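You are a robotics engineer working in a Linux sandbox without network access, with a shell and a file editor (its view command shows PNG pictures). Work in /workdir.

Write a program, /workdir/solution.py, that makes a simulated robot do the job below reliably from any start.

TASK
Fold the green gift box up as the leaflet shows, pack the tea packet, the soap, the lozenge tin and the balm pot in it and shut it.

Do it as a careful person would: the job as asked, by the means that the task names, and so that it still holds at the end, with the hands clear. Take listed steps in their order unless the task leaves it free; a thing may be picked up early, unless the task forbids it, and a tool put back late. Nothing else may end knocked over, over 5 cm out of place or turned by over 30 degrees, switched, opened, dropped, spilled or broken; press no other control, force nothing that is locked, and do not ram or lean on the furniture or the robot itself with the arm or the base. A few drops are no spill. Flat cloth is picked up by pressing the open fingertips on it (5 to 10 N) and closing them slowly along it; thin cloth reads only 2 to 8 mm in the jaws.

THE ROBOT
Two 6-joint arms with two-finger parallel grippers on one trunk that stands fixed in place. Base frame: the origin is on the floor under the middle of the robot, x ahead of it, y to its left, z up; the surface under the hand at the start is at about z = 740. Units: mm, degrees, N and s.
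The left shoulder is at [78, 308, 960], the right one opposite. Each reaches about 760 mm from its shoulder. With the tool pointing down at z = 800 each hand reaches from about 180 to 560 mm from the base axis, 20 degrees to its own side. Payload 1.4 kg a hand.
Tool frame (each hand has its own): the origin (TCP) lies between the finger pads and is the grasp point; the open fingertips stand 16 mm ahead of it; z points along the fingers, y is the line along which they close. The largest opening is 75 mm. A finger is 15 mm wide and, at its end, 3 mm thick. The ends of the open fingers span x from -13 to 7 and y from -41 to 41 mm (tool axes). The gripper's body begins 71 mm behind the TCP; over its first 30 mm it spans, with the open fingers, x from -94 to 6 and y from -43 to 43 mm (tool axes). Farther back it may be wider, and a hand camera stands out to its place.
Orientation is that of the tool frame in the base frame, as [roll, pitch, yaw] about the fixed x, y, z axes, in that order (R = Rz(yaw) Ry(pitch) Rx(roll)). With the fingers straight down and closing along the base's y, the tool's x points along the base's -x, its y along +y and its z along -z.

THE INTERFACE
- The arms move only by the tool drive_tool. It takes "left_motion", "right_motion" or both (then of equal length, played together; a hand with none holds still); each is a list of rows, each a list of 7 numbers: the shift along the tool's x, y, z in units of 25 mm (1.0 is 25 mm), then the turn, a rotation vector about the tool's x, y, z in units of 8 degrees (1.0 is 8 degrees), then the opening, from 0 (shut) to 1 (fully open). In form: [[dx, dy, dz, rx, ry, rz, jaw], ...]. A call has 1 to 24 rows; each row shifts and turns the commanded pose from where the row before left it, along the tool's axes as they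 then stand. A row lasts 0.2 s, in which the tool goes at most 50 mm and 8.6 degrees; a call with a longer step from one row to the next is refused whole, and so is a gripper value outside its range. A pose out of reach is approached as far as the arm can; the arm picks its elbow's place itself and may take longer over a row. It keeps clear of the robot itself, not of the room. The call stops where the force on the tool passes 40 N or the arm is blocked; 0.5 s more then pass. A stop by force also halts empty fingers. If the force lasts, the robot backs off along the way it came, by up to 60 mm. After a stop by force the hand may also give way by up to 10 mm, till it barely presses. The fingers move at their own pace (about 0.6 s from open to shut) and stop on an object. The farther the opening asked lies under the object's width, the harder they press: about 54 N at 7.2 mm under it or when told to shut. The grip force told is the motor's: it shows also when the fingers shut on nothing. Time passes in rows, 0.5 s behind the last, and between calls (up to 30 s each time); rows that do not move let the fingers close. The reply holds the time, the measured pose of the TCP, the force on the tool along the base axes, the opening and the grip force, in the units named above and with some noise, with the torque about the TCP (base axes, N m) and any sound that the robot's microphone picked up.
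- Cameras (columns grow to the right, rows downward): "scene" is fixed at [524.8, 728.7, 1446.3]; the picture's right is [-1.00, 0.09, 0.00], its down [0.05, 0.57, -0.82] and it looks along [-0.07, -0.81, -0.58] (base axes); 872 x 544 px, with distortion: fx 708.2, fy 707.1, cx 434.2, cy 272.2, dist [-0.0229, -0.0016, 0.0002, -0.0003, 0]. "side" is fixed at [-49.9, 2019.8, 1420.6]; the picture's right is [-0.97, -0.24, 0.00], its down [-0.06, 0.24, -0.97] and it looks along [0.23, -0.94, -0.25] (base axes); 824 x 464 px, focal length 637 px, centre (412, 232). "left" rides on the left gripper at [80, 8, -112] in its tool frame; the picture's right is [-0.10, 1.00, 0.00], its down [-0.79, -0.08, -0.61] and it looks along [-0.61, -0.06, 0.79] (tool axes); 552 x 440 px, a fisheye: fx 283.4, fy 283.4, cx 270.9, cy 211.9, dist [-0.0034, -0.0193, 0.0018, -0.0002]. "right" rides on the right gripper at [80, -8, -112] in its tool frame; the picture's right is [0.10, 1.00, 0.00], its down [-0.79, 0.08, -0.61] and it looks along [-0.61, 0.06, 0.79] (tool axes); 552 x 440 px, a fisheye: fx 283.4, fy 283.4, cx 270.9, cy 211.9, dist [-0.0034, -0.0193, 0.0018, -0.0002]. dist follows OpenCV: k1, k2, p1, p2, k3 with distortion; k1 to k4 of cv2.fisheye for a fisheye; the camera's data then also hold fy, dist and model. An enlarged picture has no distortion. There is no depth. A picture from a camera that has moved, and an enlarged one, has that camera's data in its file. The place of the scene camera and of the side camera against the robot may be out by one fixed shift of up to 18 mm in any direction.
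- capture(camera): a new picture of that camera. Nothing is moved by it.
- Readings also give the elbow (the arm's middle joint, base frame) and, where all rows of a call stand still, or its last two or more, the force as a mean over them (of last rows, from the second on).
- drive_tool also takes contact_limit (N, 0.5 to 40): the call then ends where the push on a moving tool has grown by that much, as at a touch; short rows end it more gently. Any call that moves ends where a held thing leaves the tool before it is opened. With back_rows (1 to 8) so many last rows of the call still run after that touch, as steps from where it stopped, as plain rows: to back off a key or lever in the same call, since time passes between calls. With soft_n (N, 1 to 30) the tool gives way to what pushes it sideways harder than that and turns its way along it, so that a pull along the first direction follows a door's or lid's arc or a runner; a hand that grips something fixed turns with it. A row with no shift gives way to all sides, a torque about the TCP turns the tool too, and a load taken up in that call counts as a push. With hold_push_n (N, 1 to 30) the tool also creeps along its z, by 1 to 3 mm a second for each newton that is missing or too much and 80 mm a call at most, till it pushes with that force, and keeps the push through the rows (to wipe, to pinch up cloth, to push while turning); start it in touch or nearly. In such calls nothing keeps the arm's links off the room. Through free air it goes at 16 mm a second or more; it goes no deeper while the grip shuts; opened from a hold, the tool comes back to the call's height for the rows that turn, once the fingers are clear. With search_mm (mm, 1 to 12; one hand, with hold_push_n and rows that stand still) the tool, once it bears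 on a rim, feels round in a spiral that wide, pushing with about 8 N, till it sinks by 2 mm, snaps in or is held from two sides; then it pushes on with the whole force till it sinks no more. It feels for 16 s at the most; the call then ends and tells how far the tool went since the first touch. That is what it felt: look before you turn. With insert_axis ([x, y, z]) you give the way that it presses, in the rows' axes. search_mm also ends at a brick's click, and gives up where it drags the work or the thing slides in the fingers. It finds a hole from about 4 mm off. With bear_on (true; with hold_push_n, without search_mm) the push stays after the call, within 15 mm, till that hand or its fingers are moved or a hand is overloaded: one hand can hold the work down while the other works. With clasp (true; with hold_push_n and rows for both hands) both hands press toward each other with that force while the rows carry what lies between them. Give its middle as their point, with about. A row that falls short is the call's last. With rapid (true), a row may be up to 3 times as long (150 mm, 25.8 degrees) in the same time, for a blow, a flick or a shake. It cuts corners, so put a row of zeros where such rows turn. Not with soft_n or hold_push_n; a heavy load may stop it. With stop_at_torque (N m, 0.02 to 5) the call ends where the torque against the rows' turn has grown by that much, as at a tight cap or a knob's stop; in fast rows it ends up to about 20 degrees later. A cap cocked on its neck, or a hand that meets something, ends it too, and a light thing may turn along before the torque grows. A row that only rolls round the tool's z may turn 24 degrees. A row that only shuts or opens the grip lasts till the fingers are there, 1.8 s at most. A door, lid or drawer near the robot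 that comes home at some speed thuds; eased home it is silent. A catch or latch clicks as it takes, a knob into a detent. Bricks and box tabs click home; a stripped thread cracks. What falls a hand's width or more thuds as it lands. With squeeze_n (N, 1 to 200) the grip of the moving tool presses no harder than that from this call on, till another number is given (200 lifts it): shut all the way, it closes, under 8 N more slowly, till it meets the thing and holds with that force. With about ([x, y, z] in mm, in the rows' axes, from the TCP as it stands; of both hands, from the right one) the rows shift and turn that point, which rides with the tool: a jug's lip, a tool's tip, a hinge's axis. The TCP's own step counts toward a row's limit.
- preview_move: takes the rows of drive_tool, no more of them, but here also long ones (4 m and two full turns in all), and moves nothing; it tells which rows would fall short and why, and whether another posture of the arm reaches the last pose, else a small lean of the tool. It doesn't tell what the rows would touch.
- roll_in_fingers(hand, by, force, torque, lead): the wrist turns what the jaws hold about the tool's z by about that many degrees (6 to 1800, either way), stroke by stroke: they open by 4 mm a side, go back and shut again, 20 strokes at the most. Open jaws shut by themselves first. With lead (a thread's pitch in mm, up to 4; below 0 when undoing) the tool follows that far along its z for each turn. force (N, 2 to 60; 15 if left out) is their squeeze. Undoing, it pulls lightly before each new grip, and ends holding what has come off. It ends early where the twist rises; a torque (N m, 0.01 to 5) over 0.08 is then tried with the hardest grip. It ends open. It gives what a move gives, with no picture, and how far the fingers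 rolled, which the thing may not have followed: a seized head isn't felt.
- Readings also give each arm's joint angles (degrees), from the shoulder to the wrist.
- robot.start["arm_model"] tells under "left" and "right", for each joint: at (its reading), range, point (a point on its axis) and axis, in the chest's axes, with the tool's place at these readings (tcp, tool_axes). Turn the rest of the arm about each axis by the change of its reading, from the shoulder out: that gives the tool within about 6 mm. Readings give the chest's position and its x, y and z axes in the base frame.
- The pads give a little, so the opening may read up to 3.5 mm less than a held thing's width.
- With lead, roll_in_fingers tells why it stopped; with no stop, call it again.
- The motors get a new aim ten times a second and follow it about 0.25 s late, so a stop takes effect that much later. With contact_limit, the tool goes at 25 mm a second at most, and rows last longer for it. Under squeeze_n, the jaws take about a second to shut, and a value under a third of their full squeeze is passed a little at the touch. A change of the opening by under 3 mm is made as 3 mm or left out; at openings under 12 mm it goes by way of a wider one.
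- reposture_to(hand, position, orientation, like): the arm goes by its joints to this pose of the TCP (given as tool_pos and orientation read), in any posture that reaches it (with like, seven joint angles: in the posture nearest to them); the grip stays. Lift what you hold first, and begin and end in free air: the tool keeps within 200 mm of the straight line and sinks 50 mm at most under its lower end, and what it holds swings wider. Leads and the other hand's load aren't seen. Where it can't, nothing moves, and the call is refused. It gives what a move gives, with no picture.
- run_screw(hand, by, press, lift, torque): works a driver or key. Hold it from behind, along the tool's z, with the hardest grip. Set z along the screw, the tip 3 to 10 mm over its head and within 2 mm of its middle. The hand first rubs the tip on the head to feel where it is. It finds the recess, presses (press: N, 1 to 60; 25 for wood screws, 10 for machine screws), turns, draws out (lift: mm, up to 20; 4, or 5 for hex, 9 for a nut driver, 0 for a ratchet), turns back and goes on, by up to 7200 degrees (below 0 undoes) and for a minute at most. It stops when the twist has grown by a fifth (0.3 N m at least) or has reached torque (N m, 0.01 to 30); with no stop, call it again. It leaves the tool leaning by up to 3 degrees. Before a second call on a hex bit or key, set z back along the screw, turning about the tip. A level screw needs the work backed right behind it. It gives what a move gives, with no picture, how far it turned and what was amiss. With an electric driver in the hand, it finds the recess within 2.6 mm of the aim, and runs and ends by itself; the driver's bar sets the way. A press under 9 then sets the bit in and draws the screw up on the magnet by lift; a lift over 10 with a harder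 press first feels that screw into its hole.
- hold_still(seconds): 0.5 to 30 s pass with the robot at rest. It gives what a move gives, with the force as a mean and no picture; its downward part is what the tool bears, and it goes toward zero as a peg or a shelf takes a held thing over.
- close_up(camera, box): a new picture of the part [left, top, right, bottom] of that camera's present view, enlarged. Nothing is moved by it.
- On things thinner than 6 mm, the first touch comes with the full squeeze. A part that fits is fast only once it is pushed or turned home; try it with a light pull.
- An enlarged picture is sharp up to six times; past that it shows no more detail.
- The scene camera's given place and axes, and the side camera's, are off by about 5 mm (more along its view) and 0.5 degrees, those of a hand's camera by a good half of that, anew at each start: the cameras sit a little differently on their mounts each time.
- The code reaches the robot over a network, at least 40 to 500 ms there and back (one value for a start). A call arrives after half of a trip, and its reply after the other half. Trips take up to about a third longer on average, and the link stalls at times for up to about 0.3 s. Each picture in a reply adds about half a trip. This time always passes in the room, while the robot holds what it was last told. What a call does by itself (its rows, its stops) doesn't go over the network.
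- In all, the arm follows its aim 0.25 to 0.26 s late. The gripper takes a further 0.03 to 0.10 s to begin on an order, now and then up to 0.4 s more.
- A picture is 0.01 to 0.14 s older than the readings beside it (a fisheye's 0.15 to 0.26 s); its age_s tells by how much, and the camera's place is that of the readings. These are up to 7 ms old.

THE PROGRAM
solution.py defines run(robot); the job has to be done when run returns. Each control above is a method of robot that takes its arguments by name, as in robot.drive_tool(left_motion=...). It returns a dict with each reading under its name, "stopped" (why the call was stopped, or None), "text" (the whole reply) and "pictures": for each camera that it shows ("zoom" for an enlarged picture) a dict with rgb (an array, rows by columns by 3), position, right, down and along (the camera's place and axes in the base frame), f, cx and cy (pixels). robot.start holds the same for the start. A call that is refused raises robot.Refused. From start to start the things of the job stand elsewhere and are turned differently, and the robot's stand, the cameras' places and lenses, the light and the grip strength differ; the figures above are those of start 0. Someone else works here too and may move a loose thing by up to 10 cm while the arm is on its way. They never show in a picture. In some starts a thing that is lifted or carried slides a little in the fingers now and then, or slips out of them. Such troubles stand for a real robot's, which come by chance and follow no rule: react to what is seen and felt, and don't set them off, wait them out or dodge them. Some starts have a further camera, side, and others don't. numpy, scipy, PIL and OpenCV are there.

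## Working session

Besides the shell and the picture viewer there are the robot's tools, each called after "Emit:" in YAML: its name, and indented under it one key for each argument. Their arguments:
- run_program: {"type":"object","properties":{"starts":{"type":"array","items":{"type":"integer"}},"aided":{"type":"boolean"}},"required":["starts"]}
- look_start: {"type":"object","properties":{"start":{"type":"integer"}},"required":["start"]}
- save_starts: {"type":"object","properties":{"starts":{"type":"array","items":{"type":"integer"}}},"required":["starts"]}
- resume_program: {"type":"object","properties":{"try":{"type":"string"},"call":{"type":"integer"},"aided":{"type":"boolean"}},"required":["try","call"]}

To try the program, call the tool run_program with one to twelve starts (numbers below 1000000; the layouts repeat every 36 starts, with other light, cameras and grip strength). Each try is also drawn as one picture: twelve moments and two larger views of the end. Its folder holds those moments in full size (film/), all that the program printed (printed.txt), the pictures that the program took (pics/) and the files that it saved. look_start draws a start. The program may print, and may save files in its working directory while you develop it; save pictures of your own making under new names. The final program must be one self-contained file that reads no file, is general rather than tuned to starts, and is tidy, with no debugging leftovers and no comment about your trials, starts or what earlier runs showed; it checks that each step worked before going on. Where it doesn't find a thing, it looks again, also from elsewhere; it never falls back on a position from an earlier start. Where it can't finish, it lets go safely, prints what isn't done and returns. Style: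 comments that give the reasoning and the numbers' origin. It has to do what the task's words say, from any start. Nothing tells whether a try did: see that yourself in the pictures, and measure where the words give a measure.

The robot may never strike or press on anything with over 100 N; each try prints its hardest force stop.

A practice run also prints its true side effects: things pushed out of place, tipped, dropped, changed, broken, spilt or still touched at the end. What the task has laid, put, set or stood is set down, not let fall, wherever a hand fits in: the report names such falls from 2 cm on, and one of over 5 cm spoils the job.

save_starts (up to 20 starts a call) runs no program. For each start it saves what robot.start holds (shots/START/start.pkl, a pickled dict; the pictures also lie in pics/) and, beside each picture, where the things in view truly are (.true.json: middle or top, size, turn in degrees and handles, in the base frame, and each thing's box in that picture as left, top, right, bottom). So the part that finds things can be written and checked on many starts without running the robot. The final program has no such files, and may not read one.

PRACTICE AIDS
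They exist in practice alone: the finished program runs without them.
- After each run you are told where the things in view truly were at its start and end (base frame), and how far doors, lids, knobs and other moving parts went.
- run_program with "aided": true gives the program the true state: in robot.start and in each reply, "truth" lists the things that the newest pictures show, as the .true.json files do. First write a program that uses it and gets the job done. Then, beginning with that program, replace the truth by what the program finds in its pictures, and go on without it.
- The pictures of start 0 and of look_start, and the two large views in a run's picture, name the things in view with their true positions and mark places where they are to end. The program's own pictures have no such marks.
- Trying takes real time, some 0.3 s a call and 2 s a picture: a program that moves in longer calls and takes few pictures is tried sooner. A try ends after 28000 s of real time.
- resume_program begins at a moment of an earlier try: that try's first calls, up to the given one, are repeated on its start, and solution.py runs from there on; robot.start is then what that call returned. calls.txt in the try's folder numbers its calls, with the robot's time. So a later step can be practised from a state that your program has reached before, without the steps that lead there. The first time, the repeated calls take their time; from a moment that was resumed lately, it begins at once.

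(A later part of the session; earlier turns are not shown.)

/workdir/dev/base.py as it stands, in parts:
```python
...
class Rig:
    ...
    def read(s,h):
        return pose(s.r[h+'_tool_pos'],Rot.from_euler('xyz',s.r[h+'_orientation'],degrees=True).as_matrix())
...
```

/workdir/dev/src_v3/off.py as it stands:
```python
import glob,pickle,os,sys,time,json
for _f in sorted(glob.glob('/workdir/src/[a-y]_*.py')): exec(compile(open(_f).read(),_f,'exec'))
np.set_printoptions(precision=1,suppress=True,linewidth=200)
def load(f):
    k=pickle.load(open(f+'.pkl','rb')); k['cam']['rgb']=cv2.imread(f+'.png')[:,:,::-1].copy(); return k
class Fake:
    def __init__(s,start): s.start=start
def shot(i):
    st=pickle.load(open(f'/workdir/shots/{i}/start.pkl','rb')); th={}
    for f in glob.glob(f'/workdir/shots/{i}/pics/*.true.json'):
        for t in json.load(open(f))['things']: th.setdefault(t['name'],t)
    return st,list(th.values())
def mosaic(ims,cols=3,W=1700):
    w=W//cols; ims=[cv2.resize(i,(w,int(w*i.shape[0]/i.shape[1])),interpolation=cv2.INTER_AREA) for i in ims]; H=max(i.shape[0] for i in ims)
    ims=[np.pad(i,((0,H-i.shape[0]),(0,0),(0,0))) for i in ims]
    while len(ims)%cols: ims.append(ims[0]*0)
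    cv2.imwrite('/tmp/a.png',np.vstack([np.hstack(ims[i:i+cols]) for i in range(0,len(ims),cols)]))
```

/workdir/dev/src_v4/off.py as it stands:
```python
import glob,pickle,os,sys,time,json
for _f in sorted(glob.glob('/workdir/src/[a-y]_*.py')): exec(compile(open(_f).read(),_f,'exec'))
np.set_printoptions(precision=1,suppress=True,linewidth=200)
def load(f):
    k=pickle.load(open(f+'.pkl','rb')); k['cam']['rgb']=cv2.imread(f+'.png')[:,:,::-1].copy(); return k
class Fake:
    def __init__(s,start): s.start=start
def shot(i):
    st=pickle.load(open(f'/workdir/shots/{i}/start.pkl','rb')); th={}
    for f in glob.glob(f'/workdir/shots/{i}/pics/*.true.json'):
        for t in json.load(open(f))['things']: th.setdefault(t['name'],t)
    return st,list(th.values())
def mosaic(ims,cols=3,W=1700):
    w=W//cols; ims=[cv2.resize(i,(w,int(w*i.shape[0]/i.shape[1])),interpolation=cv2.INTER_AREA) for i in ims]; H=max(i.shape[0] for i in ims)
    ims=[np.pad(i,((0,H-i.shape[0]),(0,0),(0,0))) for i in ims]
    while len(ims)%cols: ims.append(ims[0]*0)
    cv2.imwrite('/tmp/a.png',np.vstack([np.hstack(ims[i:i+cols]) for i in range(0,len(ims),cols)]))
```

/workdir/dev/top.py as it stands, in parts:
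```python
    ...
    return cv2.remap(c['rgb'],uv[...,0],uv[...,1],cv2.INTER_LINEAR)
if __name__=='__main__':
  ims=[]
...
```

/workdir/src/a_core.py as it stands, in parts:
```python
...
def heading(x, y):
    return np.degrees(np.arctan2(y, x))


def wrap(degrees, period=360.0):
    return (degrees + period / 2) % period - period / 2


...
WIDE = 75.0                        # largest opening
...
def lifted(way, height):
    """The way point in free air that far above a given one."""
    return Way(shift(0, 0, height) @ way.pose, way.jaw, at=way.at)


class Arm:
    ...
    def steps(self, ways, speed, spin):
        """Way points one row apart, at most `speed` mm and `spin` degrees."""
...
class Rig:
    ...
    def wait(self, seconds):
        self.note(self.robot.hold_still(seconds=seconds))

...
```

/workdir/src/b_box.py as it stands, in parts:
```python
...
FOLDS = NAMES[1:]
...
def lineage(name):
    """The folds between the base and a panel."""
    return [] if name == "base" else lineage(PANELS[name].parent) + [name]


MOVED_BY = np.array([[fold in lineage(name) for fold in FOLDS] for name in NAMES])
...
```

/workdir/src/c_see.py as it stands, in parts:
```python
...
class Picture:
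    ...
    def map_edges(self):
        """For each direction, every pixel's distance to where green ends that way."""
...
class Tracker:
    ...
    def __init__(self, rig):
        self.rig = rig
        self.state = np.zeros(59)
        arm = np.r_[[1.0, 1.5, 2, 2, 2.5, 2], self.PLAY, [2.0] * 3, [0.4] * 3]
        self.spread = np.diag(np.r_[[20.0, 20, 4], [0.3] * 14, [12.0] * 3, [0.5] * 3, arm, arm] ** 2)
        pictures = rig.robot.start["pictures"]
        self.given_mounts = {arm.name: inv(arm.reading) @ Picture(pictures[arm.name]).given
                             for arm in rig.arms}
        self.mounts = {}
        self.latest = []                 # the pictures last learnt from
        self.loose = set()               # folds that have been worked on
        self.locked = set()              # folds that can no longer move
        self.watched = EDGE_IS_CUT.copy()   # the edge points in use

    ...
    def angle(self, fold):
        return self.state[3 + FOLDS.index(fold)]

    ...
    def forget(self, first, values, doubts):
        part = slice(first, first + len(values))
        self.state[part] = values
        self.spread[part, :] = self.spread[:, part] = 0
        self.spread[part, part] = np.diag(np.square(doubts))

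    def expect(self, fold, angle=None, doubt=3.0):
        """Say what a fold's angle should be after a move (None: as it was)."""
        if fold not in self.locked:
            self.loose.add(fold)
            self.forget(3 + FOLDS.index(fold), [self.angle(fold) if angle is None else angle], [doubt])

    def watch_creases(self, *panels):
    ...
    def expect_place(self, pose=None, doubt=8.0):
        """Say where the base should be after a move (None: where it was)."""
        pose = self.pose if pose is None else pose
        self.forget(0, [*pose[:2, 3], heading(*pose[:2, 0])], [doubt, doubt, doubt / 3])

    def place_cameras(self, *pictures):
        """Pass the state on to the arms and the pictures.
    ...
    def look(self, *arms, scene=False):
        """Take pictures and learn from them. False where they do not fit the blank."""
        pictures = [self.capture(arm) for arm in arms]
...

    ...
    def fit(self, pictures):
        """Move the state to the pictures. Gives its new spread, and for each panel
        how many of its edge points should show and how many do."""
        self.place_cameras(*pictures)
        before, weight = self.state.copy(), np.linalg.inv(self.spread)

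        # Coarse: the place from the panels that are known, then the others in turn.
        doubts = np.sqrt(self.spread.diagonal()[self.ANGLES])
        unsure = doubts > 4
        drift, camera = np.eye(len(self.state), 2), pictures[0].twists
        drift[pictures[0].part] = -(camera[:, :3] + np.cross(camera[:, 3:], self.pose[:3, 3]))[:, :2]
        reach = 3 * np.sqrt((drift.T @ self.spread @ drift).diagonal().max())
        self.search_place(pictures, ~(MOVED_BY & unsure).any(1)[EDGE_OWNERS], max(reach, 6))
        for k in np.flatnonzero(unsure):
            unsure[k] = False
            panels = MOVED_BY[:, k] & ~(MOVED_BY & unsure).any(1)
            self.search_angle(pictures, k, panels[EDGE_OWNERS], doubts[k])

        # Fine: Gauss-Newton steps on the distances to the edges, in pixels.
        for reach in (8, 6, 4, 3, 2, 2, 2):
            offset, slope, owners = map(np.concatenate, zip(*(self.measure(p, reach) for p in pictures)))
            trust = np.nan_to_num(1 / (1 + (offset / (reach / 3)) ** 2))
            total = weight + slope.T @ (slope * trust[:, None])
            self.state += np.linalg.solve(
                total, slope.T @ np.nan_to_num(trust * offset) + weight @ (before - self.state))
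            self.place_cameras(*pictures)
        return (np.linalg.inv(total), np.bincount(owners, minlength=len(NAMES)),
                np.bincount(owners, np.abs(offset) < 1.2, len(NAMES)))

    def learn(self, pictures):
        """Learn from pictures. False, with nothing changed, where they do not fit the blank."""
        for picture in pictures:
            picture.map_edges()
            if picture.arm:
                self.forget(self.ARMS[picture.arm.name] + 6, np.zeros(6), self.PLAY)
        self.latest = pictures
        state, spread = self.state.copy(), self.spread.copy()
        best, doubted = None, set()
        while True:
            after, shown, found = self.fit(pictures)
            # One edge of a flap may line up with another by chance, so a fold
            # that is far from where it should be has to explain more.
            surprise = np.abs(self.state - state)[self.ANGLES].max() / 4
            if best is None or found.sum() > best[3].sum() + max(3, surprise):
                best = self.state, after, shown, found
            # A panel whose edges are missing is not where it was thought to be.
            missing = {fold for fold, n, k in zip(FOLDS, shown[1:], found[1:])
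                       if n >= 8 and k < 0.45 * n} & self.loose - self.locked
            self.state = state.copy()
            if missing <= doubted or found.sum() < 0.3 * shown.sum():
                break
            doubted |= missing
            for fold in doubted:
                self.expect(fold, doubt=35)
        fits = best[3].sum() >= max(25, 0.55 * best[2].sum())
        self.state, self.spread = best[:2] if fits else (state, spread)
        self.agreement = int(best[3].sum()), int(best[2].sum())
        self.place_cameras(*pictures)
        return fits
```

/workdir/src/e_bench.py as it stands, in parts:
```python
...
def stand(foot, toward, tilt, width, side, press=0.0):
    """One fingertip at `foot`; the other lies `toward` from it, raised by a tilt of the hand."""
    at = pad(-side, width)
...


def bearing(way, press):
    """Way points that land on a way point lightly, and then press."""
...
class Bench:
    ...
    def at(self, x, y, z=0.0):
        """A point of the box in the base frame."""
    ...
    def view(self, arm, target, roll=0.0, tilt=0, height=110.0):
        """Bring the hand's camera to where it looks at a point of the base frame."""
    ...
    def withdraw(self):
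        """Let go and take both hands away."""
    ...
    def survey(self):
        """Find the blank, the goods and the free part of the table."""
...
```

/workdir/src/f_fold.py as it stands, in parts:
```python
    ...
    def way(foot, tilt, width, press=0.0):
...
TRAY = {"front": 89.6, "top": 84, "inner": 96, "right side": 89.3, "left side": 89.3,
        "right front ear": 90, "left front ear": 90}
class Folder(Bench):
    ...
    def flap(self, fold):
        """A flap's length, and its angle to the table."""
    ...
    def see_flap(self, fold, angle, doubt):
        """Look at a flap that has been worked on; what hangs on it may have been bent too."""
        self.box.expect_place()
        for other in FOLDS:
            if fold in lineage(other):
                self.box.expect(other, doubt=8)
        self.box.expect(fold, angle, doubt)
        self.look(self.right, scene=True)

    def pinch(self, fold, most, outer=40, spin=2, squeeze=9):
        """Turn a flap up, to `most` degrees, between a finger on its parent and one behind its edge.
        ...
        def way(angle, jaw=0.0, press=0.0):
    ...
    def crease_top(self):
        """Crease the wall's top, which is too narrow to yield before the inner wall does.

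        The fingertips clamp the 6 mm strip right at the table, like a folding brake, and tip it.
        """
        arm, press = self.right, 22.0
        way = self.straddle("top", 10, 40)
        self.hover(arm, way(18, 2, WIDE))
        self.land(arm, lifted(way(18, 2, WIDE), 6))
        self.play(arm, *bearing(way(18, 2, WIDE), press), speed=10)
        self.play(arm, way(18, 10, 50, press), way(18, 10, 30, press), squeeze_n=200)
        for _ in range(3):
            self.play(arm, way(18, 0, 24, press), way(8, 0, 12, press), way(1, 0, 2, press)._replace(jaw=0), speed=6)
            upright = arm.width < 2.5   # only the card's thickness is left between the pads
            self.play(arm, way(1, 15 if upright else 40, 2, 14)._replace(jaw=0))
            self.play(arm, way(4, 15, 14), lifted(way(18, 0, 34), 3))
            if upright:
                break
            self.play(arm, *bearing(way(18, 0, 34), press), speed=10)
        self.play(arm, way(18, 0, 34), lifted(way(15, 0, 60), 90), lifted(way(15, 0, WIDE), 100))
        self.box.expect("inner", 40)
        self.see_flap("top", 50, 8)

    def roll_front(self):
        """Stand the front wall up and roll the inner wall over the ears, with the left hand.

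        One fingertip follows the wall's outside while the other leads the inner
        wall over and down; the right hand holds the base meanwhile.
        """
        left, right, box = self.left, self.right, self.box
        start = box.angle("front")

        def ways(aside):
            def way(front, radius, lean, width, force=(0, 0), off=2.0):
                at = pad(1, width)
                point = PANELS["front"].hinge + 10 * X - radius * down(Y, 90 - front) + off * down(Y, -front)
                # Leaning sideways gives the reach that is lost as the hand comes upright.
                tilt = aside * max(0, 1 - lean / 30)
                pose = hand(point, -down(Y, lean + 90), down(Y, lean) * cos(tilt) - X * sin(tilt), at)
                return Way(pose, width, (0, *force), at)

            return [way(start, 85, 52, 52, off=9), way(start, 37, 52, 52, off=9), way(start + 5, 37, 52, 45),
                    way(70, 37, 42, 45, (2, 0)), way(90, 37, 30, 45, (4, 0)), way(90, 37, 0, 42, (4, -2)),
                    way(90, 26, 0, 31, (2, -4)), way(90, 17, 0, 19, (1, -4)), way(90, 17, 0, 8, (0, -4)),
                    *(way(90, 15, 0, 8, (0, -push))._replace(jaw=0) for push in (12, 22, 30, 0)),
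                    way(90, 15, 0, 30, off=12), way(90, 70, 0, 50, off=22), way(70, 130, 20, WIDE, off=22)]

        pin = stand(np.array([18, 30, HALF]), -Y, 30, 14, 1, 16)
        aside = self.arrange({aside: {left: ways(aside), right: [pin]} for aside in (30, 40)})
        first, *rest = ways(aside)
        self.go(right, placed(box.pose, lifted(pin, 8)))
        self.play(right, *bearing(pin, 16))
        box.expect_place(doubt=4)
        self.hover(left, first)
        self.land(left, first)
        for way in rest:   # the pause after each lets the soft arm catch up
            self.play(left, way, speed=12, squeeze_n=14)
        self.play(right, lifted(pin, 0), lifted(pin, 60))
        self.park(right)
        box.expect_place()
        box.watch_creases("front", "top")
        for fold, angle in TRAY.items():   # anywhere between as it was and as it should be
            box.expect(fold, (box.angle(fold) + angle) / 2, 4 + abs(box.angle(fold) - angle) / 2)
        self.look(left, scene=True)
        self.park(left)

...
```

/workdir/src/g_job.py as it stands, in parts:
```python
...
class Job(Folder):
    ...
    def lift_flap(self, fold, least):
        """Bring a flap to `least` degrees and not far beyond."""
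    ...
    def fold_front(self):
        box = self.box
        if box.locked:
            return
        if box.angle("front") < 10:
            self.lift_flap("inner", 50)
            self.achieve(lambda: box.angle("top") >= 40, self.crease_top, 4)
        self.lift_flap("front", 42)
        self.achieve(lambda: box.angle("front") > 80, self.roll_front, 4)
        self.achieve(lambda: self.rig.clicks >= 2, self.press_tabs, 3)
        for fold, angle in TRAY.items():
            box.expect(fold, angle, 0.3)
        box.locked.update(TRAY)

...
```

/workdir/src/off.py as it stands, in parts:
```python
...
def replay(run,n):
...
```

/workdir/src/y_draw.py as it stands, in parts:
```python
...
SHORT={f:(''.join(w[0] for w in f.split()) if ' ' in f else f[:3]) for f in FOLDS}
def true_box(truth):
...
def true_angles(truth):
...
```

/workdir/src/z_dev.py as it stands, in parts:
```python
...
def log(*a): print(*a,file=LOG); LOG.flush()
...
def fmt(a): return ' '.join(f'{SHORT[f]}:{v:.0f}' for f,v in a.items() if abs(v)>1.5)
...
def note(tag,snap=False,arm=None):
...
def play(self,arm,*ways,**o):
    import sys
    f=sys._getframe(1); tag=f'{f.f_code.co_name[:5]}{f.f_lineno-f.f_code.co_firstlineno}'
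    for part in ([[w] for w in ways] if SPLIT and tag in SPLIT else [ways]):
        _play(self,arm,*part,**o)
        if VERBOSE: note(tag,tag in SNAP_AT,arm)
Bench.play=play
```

```bash
cd /workdir/src && A=1 ./lg | cut -d'#' -f1; cat t3.py
```

```text
== 054_start0
383  look rs  273/330 371 -218 177  
386 roll_28 r[19,32,0] lag[-1,-2,0] F[-0,-0,17] w13/0 | 378 -225 178 fro:45 top:45 inn:39 rs:83 rfe:90 rbe:93 ls:90 lfe:87 lbe:87
388  look l  102/134 373 -218 178  ERR ls:-5 
390 land1 l[6,-144,50] lag[4,2,4] F[3,-3,2] w52/0 | 378 -225 178
394 roll_33 l[7,-106,26] lag[3,-2,-6] F[3,-2,2] w52/0 | 378 -225 178 fro:49 top:52 inn:43
396 roll_33 l[7,-101,32] lag[3,-0,-5] F[2,-1,1] w46/0 | 378 -225 178 fro:53 top:50
398 roll_33 l[6,-87,38] lag[4,-3,-4] F[-5,1,-2] w46/0 | 378 -225 178 fro:74 top:48 inn:41 lfe:89
400 roll_33 l[6,-74,40] lag[4,-4,-3] F[8,-11,-0] w46/2 | 378 -225 178 fro:90 rfe:95 lfe:91
402 roll_33 l[7,-73,42] lag[3,-4,-5] F[-3,3,2] w43/2 | 378 -225 178 top:58 inn:52 rs:86 lfe:93
404 roll_33 l[9,-76,24] lag[1,-2,2] F[-4,7,1] w33/1 | 378 -225 178 top:78 inn:66 rs:88 rfe:92 lfe:90
406 roll_33 l[10,-77,12] lag[-0,-1,5] F[3,-6,3] w20/4 | 378 -225 178 fro:89 top:89 inn:75 rfe:90
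408 roll_33 l[9,-79,12] lag[1,1,5] F[-0,-1,1] w16/9 | 378 -225 178 top:83 inn:85
410 roll_33 l[12,-78,8] lag[-2,0,7] F[-0,-1,12] w16/9 | 378 -225 178
412 roll_33 l[14,-82,3] lag[-4,4,12] F[1,1,21] w16/12 | 378 -225 178 top:81 inn:87
414 roll_33 l[18,-83,-7] lag[-8,6,22] F[0,-1,26] w16/14 | 378 -225 178
416 roll_33 l[10,-76,10] lag[-0,-1,5] F[-2,3,-2] w12/8 | 378 -225 178 top:73 inn:101
418 roll_33 l[6,-84,15] lag[4,-3,0] F[-0,2,-1] w30/0 | 378 -225 178 top:71 inn:107
420 roll_33 l[7,-97,69] lag[3,-0,1] F[2,-6,-2] w50/0 | 378 -225 178 fro:51 top:48 inn:59 rs:83 rfe:87 lfe:87
422 roll_33 l[10,-140,115] lag[0,-0,-0] F[4,-3,-1] w75/0 | 378 -225 178
424 roll_34 r[17,33,63] lag[1,-3,-2] F[1,-1,-0] w14/0 | 379 -226 178 ls:84
427  look ls  408/537 377 -219 178  ERR top:90 inn:-13 
383 roll_front | 379 -226 178
end 428 674.0 real 112
# t3.py run n... : replay saved looks offline, draw overlays
exec(open('/workdir/src/off.py').read())
ims=[]
for n in sys.argv[2:]:
    st,ps,truth=pickle.load(open(glob.glob(f'/workdir/runs/{sys.argv[1]}*/k{int(n):04d}.pk')[0],'rb'))
    j=restore(pickle.loads(st),Fake(None)); b=j.box
    pics=[b.prepare({**d,'rgb':cv2.imdecode(e,1)},a and getattr(j,a)) for d,e,a in ps]
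    t=time.time(); ok=b.learn(pics); ta=true_angles(truth) if truth else {}
    print(n,ok,b.agreement,round(time.time()-t,1),b.state[:3],true_box(truth) if truth else '',' '.join(f'{SHORT[f]}:{b.angle(f):.0f}'+(f'({ta[f]:.0f})' if abs(ta.get(f,b.angle(f))-b.angle(f))>2 else '') for f in FOLDS))
    ims+=[overlay(b,p) for p in pics]
mosaic(ims,int(os.environ.get('C',2)),int(os.environ.get('W',1600)))
```

```bash
cd /workdir/src && python3 - <<'E'
def sub(f,*pairs):
    s=open(f).read()
    for a,b in pairs:
        if isinstance(a,tuple): i=s.index(a[0]); a=s[i:s.index(a[1],i)] if a[1] else s[i:]
        assert s.count(a)==1,(f,a,s.count(a)); s=s.replace(a,b)
    open(f,'w').write(s)
import inspect
open('ed.py','w').write('''def sub(f,*pairs):
    s=open(f).read()
    for a,b in pairs:
        if isinstance(a,tuple): i=s.index(a[0]); a=s[i:s.index(a[1],i)] if a[1] else s[i:]
        assert s.count(a)==1,(f,a,s.count(a)); s=s.replace(a,b)
    open(f,'w').write(s)
''')
sub('c_see.py',
(("    def learn(self, pictures):",None),'''    def learn(self, pictures):
        """Learn from pictures. False, with nothing changed, where they do not fit the blank."""
        for picture in pictures:
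            picture.map_edges()
            if picture.arm:
                self.forget(self.ARMS[picture.arm.name] + 6, np.zeros(6), self.PLAY)
        self.latest = pictures
        state, spread = self.state, self.spread
        best, trials = (-np.inf, state, spread), [(outcome, set()) for outcome in self.outcomes]
        self.agreement = 0, 0
        for outcome, doubted in trials:
            self.state, self.spread = state.copy(), spread.copy()
            for fold in {*outcome, *doubted}:
                self.expect(fold, outcome.get(fold), 35 if fold in doubted else 6)
            expected = self.state.copy()
            after, shown, found = self.fit(pictures)
            # One edge of a flap may line up with another by chance, so a fold
            # that is far from where it should be has to explain more.
            surprise = np.abs(self.state - expected)[self.ANGLES].max() / 4 + 2 * len(doubted)
            score = found.sum() - 0.2 * shown.sum() - surprise
            if score > best[0] and found.sum() >= max(25, 0.55 * shown.sum()):
                best = score, self.state, after
                self.agreement = int(found.sum()), int(shown.sum())
            # A panel whose edges are missing is not where it was thought to be.
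            missing = {fold for fold, n, k in zip(FOLDS, shown[1:], found[1:])
                       if n >= 8 and k < 0.45 * n} & self.loose - self.locked
            if missing - doubted and found.sum() > 0.3 * shown.sum():
                trials.append((outcome, doubted | missing))
        score, self.state, self.spread = best
        self.place_cameras(*pictures)
        if score > -np.inf:
            self.outcomes = [{}]
        return score > -np.inf


'''),
("        self.loose = set() ","        self.outcomes = [{}]             # sets of angles, one of which the last move has left\n        self.loose = set() "),
("            self.loose.add(fold)\n","            self.loose.add(fold)\n            doubt = min(doubt, 4) if fold == \"top\" else doubt   # too narrow to be searched for\n"))
sub('f_fold.py',
(("                    way(90, 26, 0, 31, (2, -4))","        pin = stand("),'''                    way(90, 26, 0, 31, (2, -4)), way(90, 17, 0, 19, (1, -4)), way(90, 15, 0, 8, (0, -2)),
                    *(way(90, 15, 0, 8, (0, -push))._replace(jaw=0) for push in (0, 12, 24, 0)),
                    way(90, 15, 0, 30, off=12), way(90, 70, 0, 50, off=22), way(70, 130, 20, WIDE, off=22)]

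'''),
("self.play(left, way, speed=12, squeeze_n=14)","self.play(left, way, speed=12, squeeze_n=14 if way.force[2] < -10 else 30)"),
(("        for fold, angle in TRAY.items():   # anywhere","        self.look(left, scene=True)"),'''        box.outcomes = [TRAY, {"front": 50, "inner": 60}]   # held, or sprung open again
'''),
("            self.play(arm, way(1, 15 if upright else 40, 2, 14)._replace(jaw=0))\n","""            self.play(arm, way(1, 40, 2, 14)._replace(jaw=0))
            if upright:
                self.rig.wait(15)
"""),
('self.see_flap("top", 50, 8)','self.see_flap("top", 60 if upright else 35, 4)'))
E
cat > e1.py <<'E'
def script(j):
    global VERBOSE,TRUTH
    j.box.loose|={f for f in FOLDS if j.box.angle(f)>5}
    VERBOSE=TRUTH=True
    j.crease_top()
    VERBOSE=False
    j.lift_flap('front',42)
    VERBOSE=True
    j.roll_front()
    VERBOSE=False
    if j.box.angle('front')<80: return
    for what,step in j.steps()[3:]: step()
E
./mk e1.py 051.0 292; ./lg 051.0 274 292 | tail -3; python3 t3.py 053_start0 381 | cut -c1-200
```

```text
resume 051_start0 292

== 051_start0; 274 move_box 443,-354,173; 274 inn p40; 292 crease_top top:47 lfe:87; TROUBLE it did not come right in 4 tries; end 449 736.0 real 1259
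Trying again: stopped in row 4 (right hand): the force on the tool passed its limit at 40 N (the readings are from after the stop); the commanded pose is now the measured one
381 True (261, 337) 0.9 [ 370.8 -218.4  177.1] [ 373.2 -224.8  177.2] fro:43(45) top:49(45) inn:36(39) bac:-0 lid:1 tuc:-2 rs:83 rfe:91 rbe:94 rw:-4 ls:85 lfe:87 lbe:88 lw:-1
```

Emit:
resume_program:
  try: "051_start0"
  call: 292
  aided: true

```text
start 0: the program ran to its end; ended at 690 s after 145 calls; force stops 1, the hardest at 40 N; side effects: none; picture: runs/055_start0/film.png
truly, at the start (base frame, mm): green gift box middle [407.0, -266.0, 741.0], turned -169.0 degrees; tea packet middle [459.0, 7.0, 758.0], turned -89.0 degrees; green gift box inside top [408.0, -267.0, 742.0], turned -169.0 degrees; soap middle [462.0, 103.0, 758.0], turned -89.0 degrees; lozenge tin middle [546.0, 100.0, 757.0], turned -89.0 degrees; balm pot middle [543.0, 4.0, 757.0], turned -91.0 degrees; green gift box front wall middle [389.0, -168.0, 741.0], turned to -0.0 degrees (shut 90.0, open 0.0); green gift box wall top middle [384.0, -141.0, 741.0], turned to -0.0 degrees (shut 90.0, open 0.0); green gift box right front ear middle [280.0, -186.0, 741.0], turned to -0.0 degrees (shut 90.0, open 0.0); green gift box inner wall middle [379.0, -115.0, 741.0], turned to -0.0 degrees (shut 90.0, open 0.0); green gift box right side middle [299.0, -286.0, 741.0], turned to -0.0 degrees (shut 90.0, open 0.0); green gift box left front ear middle [497.0, -145.0, 741.0], turned to -0.0 degrees (shut 90.0, open 0.0); green gift box left side middle [516.0, -246.0, 741.0], turned to 0.0 degrees (shut 90.0, open 0.0); green gift box back wall middle [426.0, -364.0, 741.0], turned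 to -0.0 degrees (shut 90.0, open 0.0); green gift box right back ear middle [317.0, -384.0, 741.0], turned to 0.0 degrees (shut 90.0, open 0.0); green gift box left back ear middle [534.0, -343.0, 741.0], turned to 0.0 degrees (shut 90.0, open 0.0)
truly, at the end (base frame, mm): green gift box middle [389.0, -241.0, 741.0], turned 179.0 degrees; tea packet middle [459.0, 7.0, 758.0], turned -89.0 degrees; green gift box inside top [389.0, -243.0, 743.0], turned 179.0 degrees; soap middle [462.0, 103.0, 758.0], turned -89.0 degrees; lozenge tin middle [546.0, 100.0, 757.0], turned -89.0 degrees; balm pot middle [543.0, 4.0, 757.0], turned -91.0 degrees; green gift box right lid wing middle [284.0, -438.0, 741.0], turned to 0.1 degrees (shut 90.0, open 0.0); green gift box right back ear middle [322.0, -311.0, 770.0], turned to 92.5 degrees (shut 90.0, open 0.0); green gift box lid middle [385.0, -437.0, 741.0], turned to -0.0 degrees (shut 90.0, open 0.0); green gift box back wall middle [387.0, -341.0, 741.0], turned to -0.0 degrees (shut 90.0, open 0.0); green gift box lid flap middle [383.0, -528.0, 741.0], turned to 0.1 degrees (shut 90.0, open 0.0); green gift box left back ear middle [449.0, -317.0, 768.0], turned to 86.3 degrees (shut 90.0, open 0.0); green gift box right side middle [297.0, -239.0, 765.0], turned to 77.8 degrees (shut 90.0, open 0.0); green gift box left lid wing middle [486.0, -442.0, 741.0], turned to 0.1 degrees (shut 90.0, open 0.0); green gift box left side middle [477.0, -243.0, 766.0], turned to 84.1 degrees (shut 90.0, open 0.0); green gift box right front ear middle [326.0, -158.0, 771.0], turned to 72.2 degrees (shut 90.0, open 0.0)
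truly, parts that move: green gift box front wall turns from 90 (shut) to 0 (open) degrees: -0 at the start, -0.1 to 70.4 on the way, 26.8 at the end; green gift box wall top turns from 90 (shut) to 0 (open) degrees: -0 at the start, -0 to 101.7 on the way, 40.1 at the end; green gift box right front ear turns from 90 (shut) to 0 (open) degrees: -0 at the start, -13.4 to 160.4 on the way, 72.2 at the end; green gift box inner wall turns from 90 (shut) to 0 (open) degrees: -0 at the start, -0.3 to 76.1 on the way, 31.3 at the end; green gift box right side turns from 90 (shut) to 0 (open) degrees: -0 at the start, -0 to 142.3 on the way, 77.8 at the end; green gift box left front ear turns from 90 (shut) to 0 (open) degrees: -0 at the start, -15.4 to 153.3 on the way, 86.4 at the end; green gift box left side turns from 90 (shut) to 0 (open) degrees: 0 at the start, 0 to 145.6 on the way, 84.1 at the end; green gift box back wall turns from 90 (shut) to 0 (open) degrees: -0 at the start, -0.5 to 0.4 on the way, -0 at the end
```

```bash
cd /workdir/src && ./lg | cut -d'#' -f1 | sed 's/lag\[[^]]*\] //g'
```

```text
== 055_start0; 294 look r 129/134 436 -354 178 ERR top:-11 inn:11; 296 land1 r[-4,-105,7] F[2,-0,2] w75/0 top:12 inn:40 rs:75 rfe:85 rbe:93 ls:84 lfe:74 lbe:87; 300 creas9 r[3,-104,-0] F[4,0,26] w75/0; 302 creas10 r[5,-103,-1] F[-3,-2,24] w30/0 top:23 inn:68; 304 creas12 r[4,-118,0] F[2,-0,23] w3/54 top:25; 306 creas14 r[2,-115,3] F[4,1,16] w3/54 top:65; 308 creas17 r[-3,-105,8] F[7,1,2] w34/0 top:30 inn:40; 310 creas20 r[1,-106,-0] F[1,-1,24] w34/0; 312 creas12 r[2,-114,0] F[2,2,25] w3/54 top:49 inn:43; 314 creas14 r[-1,-110,2] F[6,-0,18] w3/54 top:90; 316 creas17 r[-2,-106,8] F[3,1,1] w34/0 top:44 inn:40; 318 creas20 r[2,-106,-0] F[3,1,23] w34/0; 320 creas12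 r[3,-113,0] F[3,3,25] w3/54 top:62 inn:29; 322 creas14 r[-0,-109,2] F[-0,2,16] w2/53 top:102; 324 creas17 r[-2,-107,8] F[0,1,1] w34/0 top:51 inn:40; 326 creas20 r[2,-106,-0] F[1,-1,22] w34/0; 328 creas21 r[4,-111,103] F[0,0,-2] w75/0; 292 crease_top; 330 fro p16 p23; >446,-376,166; 350 fro p29; 381 look rs 172/275 439 -404 164 ERR fro:66 inn:114 ls:7; 369 fro p36; 385 land1 r[88,-0,18] F[5,-0,2] w57/0; 387 carry9 r[89,-0,17] F[-0,-1,0] w2/24 rs:90; 390 carry12 r[92,0,103] F[1,-1,-4] w74/0 rs:83; >382,-240,178; 395 roll_28 r[19,33,-1] F[2,-2,18] w13/0 ls:88; 397 look l 121/173 384 -233 179 ERR fro:50 top:-23 inn:102; 399 land1 l[5,-70,78] F[-1,-0,-1] w52/0 inn:41; 403 roll_33 l[8,-72,48] F[0,1,2] w52/0 fro:19 top:68 inn:52; 405 roll_33 l[10,-62,43] F[7,-6,3] w47/0 fro:22 top:72 inn:54; 407 roll_33 l[10,-75,47] F[-1,-1,-1] w44/0 fro:16 top:64 inn:50; 409 roll_33 l[8,-49,51] F[8,-7,-0] w44/0 fro:28 top:52 inn:40; 411 roll_33 l[17,-43,36] F[1,-3,1] w41/0; 413 roll_33 l[19,-62,12] F[-3,11,-0] w31/0 fro:25 rfe:72; 415 roll_33 l[17,-63,9] F[2,-0,2] w20/0 fro:20 rs:84 rfe:69; 417 roll_33 l[15,-67,10] F[-2,6,-0] w10/0 rs:83 rfe:65; 419 roll_33 l[10,-72,13] F[-3,8,-2] w0/0 fro:28 rs:80 rfe:69; 421 roll_33 l[18,-79,2] F[2,-2,11] w0/0 fro:16 top:50 rfe:54; 423 roll_33 l[22,-81,-4] F[-2,4,22] w0/0; 425 roll_33 l[8,-71,16] F[-4,7,-2] w0/0 fro:27 inn:39 rs:78 rfe:72; 427 roll_33 l[5,-83,19] F[1,-3,0] w30/0 top:44 inn:34; 429 roll_33 l[8,-97,68] F[0,-3,-1] w50/0 top:40 inn:31; 431 roll_33 l[8,-140,113] F[1,1,-1] w75/0; 433 roll_34 r[17,29,64] F[0,-0,-1] w13/0 ls:84; 381 roll_front; end 437 689.6 real 354
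```

```bash
cd /workdir/src && A=1 ./lg 055 328 382 | grep look | sed 's/rs:.*//' ; W=1400 python3 t3.py 055_start0 381 | cut -c1-200
```

```text
330  look rs  284/368 438 -363 177  ERR top:-13 inn:14 # top:39 inn:54 tuc:-2 
332  look r  161/180 438 -363 177  ERR top:-13 inn:15 # top:38 inn:55 tuc:-2 
340  look rs  310/401 434 -377 176  ERR top:-15 inn:16 # fro:16 top:37 inn:52 tuc:-2 
342  look r  92/103 434 -377 176  ERR top:-15 inn:16 # fro:16 top:37 inn:52 tuc:-2 
350  look rs  287/367 432 -393 176  ERR top:-15 inn:16 # fro:23 top:38 inn:50 tuc:-2 
352  look r  166/180 432 -393 176  ERR top:-15 inn:18 # fro:23 top:37 inn:52 tuc:-2 
358  look rs  277/360 444 -369 166  ERR top:-14 inn:17 # fro:22 top:38 inn:51 tuc:-2 
360  look r  125/146 444 -369 166  ERR top:-14 inn:16 # fro:22 top:38 inn:50 tuc:-2 
369  look rs  242/303 440 -384 166  ERR top:-12 inn:16 # fro:27 top:40 inn:52 tuc:-2 
371  look r  127/144 440 -384 166  ERR top:-11 inn:15 # fro:27 top:41 inn:50 tuc:-2 
381  look rs  172/275 439 -404 164  ERR fro:66 inn:114 ls:7 # fro:102 top:43 inn:150 tuc:-2 
381 True (214, 286) 1.1 [ 435.6 -403.2  165.3] [ 436.8 -410.   165.2] fro:35 top:42(52) inn:50(36) bac:-0 lid:1 tuc:-2 rs:83 rfe:90 rbe:94 rw:-3 ls:86(83) lfe:87 lbe:88 lw:-1
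```

View /tmp/a.png

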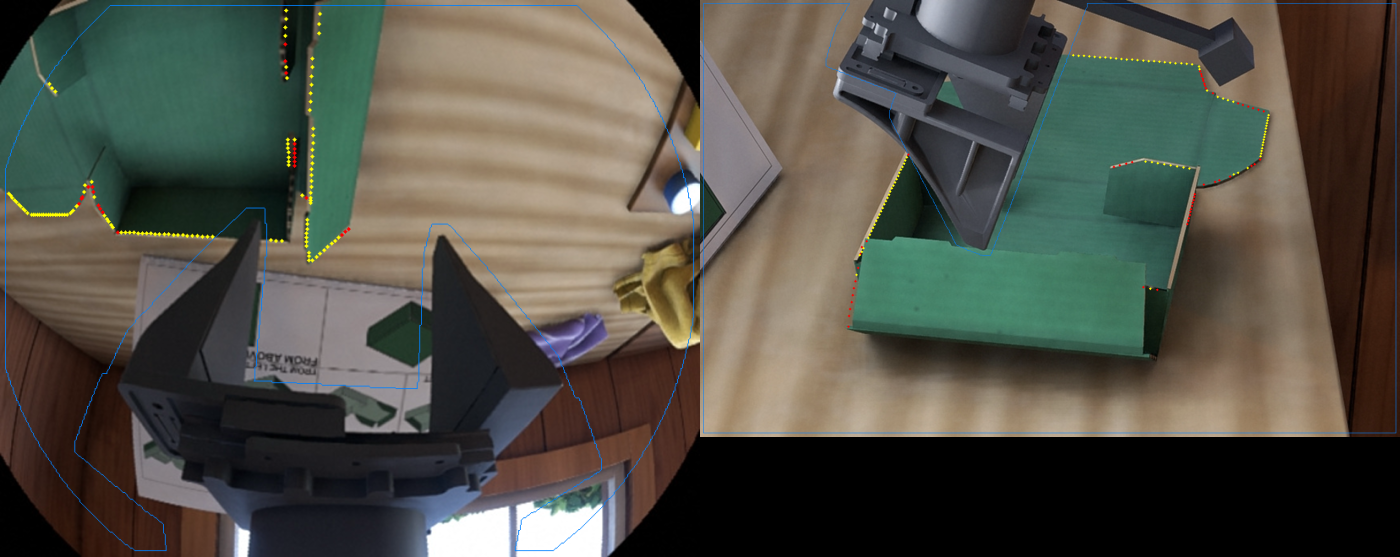

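```bash
cd /workdir/src && cat > t9.py <<'E'
# t9.py runprefix... : replay all saved looks whose prior was sane, list the wrong ones
from off import *
import multiprocessing as mp
cv2.setNumThreads(1)
def errs(b,truth):
    ta=true_angles(truth); tb=true_box(truth); d={f:b.angle(f)-v for f,v in ta.items()}
    if 'top' in d and 'inner' in d: d['inner']+=d['top']
    else: d.pop('inner',0)
    d.pop('top',0)
    return d,(0 if tb is None else max(np.hypot(*(b.state[:2]-tb[:2]))/3,abs(wrap(b.state[2]-tb[2]))*3))
def one(f):
    run=f.split('/')[-2].replace('_start','.'); n=int(f[-7:-3]); j,p,t=replay(run,n); b=j.box
    if not t: return
    d0,_=errs(b,t); sd=np.sqrt(b.spread.diagonal())
    if any(abs(v)>14+3*sd[3+FOLDS.index(k)] for k,v in d0.items()): return
    if os.environ.get('HARD') and sd[3:17].max()<4.5 and sd[0]<7: return
    b.loose|={f for f in FOLDS if b.angle(f)>8}
    exec(os.environ.get('X',''))
    ok=b.learn(p); d,e=errs(b,t); bad={k:v for k,v in d.items() if abs(v)>9}
    return run,n,ok,b.agreement,bad,e,np.abs(list(d.values()) or [0]).clip(0,10).mean()
if __name__=='__main__':
    fs=[f for a in sys.argv[1:] for f in sorted(glob.glob(f'/workdir/runs/{a.replace(".","_start")}'+('' if '.' in a else '*')+'/k*.pk'))]; t0=time.time()
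    R=[r for r in mp.Pool(2).map(one,fs,4) if r]
    for r in R:
        if not r[2] or r[4] or r[5]>9: print(f'{r[0]}/{r[1]}'+' FAIL'*(not r[2]),fmt(r[4]),'PLACE'*int(r[5]>9),end='; ')
    print('\n',len(R),'mean err %.3f'%np.mean([r[6] for r in R]),'share %.3f'%np.mean([r[3][0]/r[3][1] for r in R if r[2]]),round(time.time()-t0),'s')
E
export OMP_NUM_THREADS=1 OPENBLAS_NUM_THREADS=1; HARD=1 python3 t9.py 051 055
python3 - <<'E'
from ed import sub
sub('c_see.py',('''            panels = MOVED_BY[:, k] & ~(MOVED_BY & unsure).any(1)
''','''            panels = MOVED_BY[:, k] & ~(MOVED_BY & unsure & (doubts > 10)).any(1)
'''))
E
HARD=1 python3 t9.py 051 055
```

```text
Traceback (most recent call last):
  File "/workdir/src/t9.py", line 25, in <module>
    if not r[2] or r[4] or r[5]>9: print(f'{r[0]}/{r[1]}'+' FAIL'*(not r[2]),fmt(r[4]),'PLACE'*int(r[5]>9),end='; ')
                                                                             ^^^
NameError: name 'fmt' is not defined
Traceback (most recent call last):
  File "/workdir/src/t9.py", line 25, in <module>
    if not r[2] or r[4] or r[5]>9: print(f'{r[0]}/{r[1]}'+' FAIL'*(not r[2]),fmt(r[4]),'PLACE'*int(r[5]>9),end='; ')
                                                                             ^^^
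NameError: name 'fmt' is not defined
```

```bash
cd /workdir/src && export OMP_NUM_THREADS=1 OPENBLAS_NUM_THREADS=1; X='b.watched[:]=True' HARD=1 python3 t9.py 051 055
```

```text
Traceback (most recent call last):
  File "/workdir/src/t9.py", line 25, in <module>
    if not r[2] or r[4] or r[5]>9: print(f'{r[0]}/{r[1]}'+' FAIL'*(not r[2]),fmt(r[4]),'PLACE'*int(r[5]>9),end='; ')
                                                                             ^^^
NameError: name 'fmt' is not defined
```

```bash
cd /workdir/src && export OMP_NUM_THREADS=1 OPENBLAS_NUM_THREADS=1; sed -i "s/^cv2.setNumThreads(1)/cv2.setNumThreads(1)\ndef fmt(a): return ' '.join(f'{SHORT[f]}:{v:.0f}' for f,v in a.items())/" t9.py; HARD=1 python3 t9.py 051 055;  X='b.watched[:]=True' HARD=1 python3 t9.py 051 055
```

```text
051.0/368 fro:-12 inn:15 ; 051.19/194 FAIL  PLACE; 051.26/195 FAIL  PLACE; 051.26/383 lbe:-9 ; 051.26/409 rfe:-11 lfe:10 ; 051.3/255 FAIL  PLACE; 051.6/208 lbe:-13 ; 
 228 mean err 0.840 share 0.886 68 s
051.0/359 rfe:-24 ; 051.0/374 inn:10 ; 051.19/194 FAIL  PLACE; 051.26/195 FAIL  PLACE; 051.26/338 rfe:-12 ; 051.26/383 lbe:-9 ; 051.26/409 rfe:-11 lfe:10 ; 051.3/255 FAIL  PLACE; 051.3/452 fro:49 inn:9 ; 051.6/208 lbe:-13 ; 
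 228 mean err 0.869 share 0.836 78 s
```

```bash
cd /workdir/src && python3 - <<'E'
from ed import sub
sub('f_fold.py',(("        for _ in range(3):\n            self.play(arm, way(18, 0, 24","    def roll_front"),'''        for hold in (0, 5, 15):   # each round starts from the last one's angle: 65, 90, then 105 degrees
            self.play(arm, way(18, 0, 24, press), way(8, 0, 12, press), way(1, 0, 2, press)._replace(jaw=0), speed=6)
            self.play(arm, way(1, 40, 2, 14)._replace(jaw=0))
            self.rig.wait(hold + 0.5)
            self.play(arm, way(4, 15, 14), lifted(way(18, 0, 34), 3))
            self.play(arm, *bearing(way(18, 0, 34), press), speed=10)
        self.play(arm, way(18, 0, 34), lifted(way(15, 0, 60), 90), lifted(way(15, 0, WIDE), 100))
        self.box.expect("inner", 40)
        self.see_flap("top", 58, 1)

'''))
sub('g_job.py',('''lambda: box.angle("top") >= 40, self.crease_top, 4)
        self.lift_flap("front", 42)''','''lambda: box.angle("top") >= 40 and self.flap("inner")[1] >= 88, self.crease_top, 4)
        self.lift_flap("front", 38)'''))
sub('f_fold.py',('''            if fold in lineage(other):
''','''            if fold in lineage(other) and other != "top":
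'''))
E
cat > e1.py <<'E'
def script(j):
    global VERBOSE,TRUTH
    j.survey(); log(j.rig.robot.n,'room',round(heading(*j.table[:2,0])),*np.r_[j.room].astype(int))
    rng=np.random.default_rng(int(abs(j.box.state[0]*100)))
    combos=[(o,s,q) for o in (75,25) for s in (2,8) for q in (6,12)]; order=rng.permutation(8)
    VERBOSE=TRUTH=True
    for k,f in zip(order,('inner','right side','left side','right wing','left wing','tuck')):
        log('COMBO',SHORT[f],*combos[k])
        try: j.pinch(f,106,*combos[k])
        except Setback: j.withdraw(); j.box.expect_place(doubt=15); j.view(j.right,j.at(0,30)); j.look(j.right,scene=True)
        log('RESULT',round(j.box.angle(f)+(f=='inner')*j.box.angle('top'),1))
E
python3 - <<'E'
from ed import sub
sub('/workdir/src/z_dev.py',("        if VERBOSE: note(tag","        if VERBOSE is True or VERBOSE and tag in VERBOSE: note(tag"))
E
n=$(( $(grep -n "self.play(arm, \*ways, spin=spin)" f_fold.py | cut -d: -f1) - $(grep -n "def pinch" f_fold.py | cut -d: -f1) )); m=$(( $(grep -n "squeeze_n=squeeze" f_fold.py | cut -d: -f1) - $(grep -n "def pinch" f_fold.py | cut -d: -f1) )); echo $n $m; sed -i "s/VERBOSE=TRUTH=True/VERBOSE=('pinch$n','pinch$m'); TRUTH=True/" e1.py; ./mk e1.py
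```

```text
31 20
```

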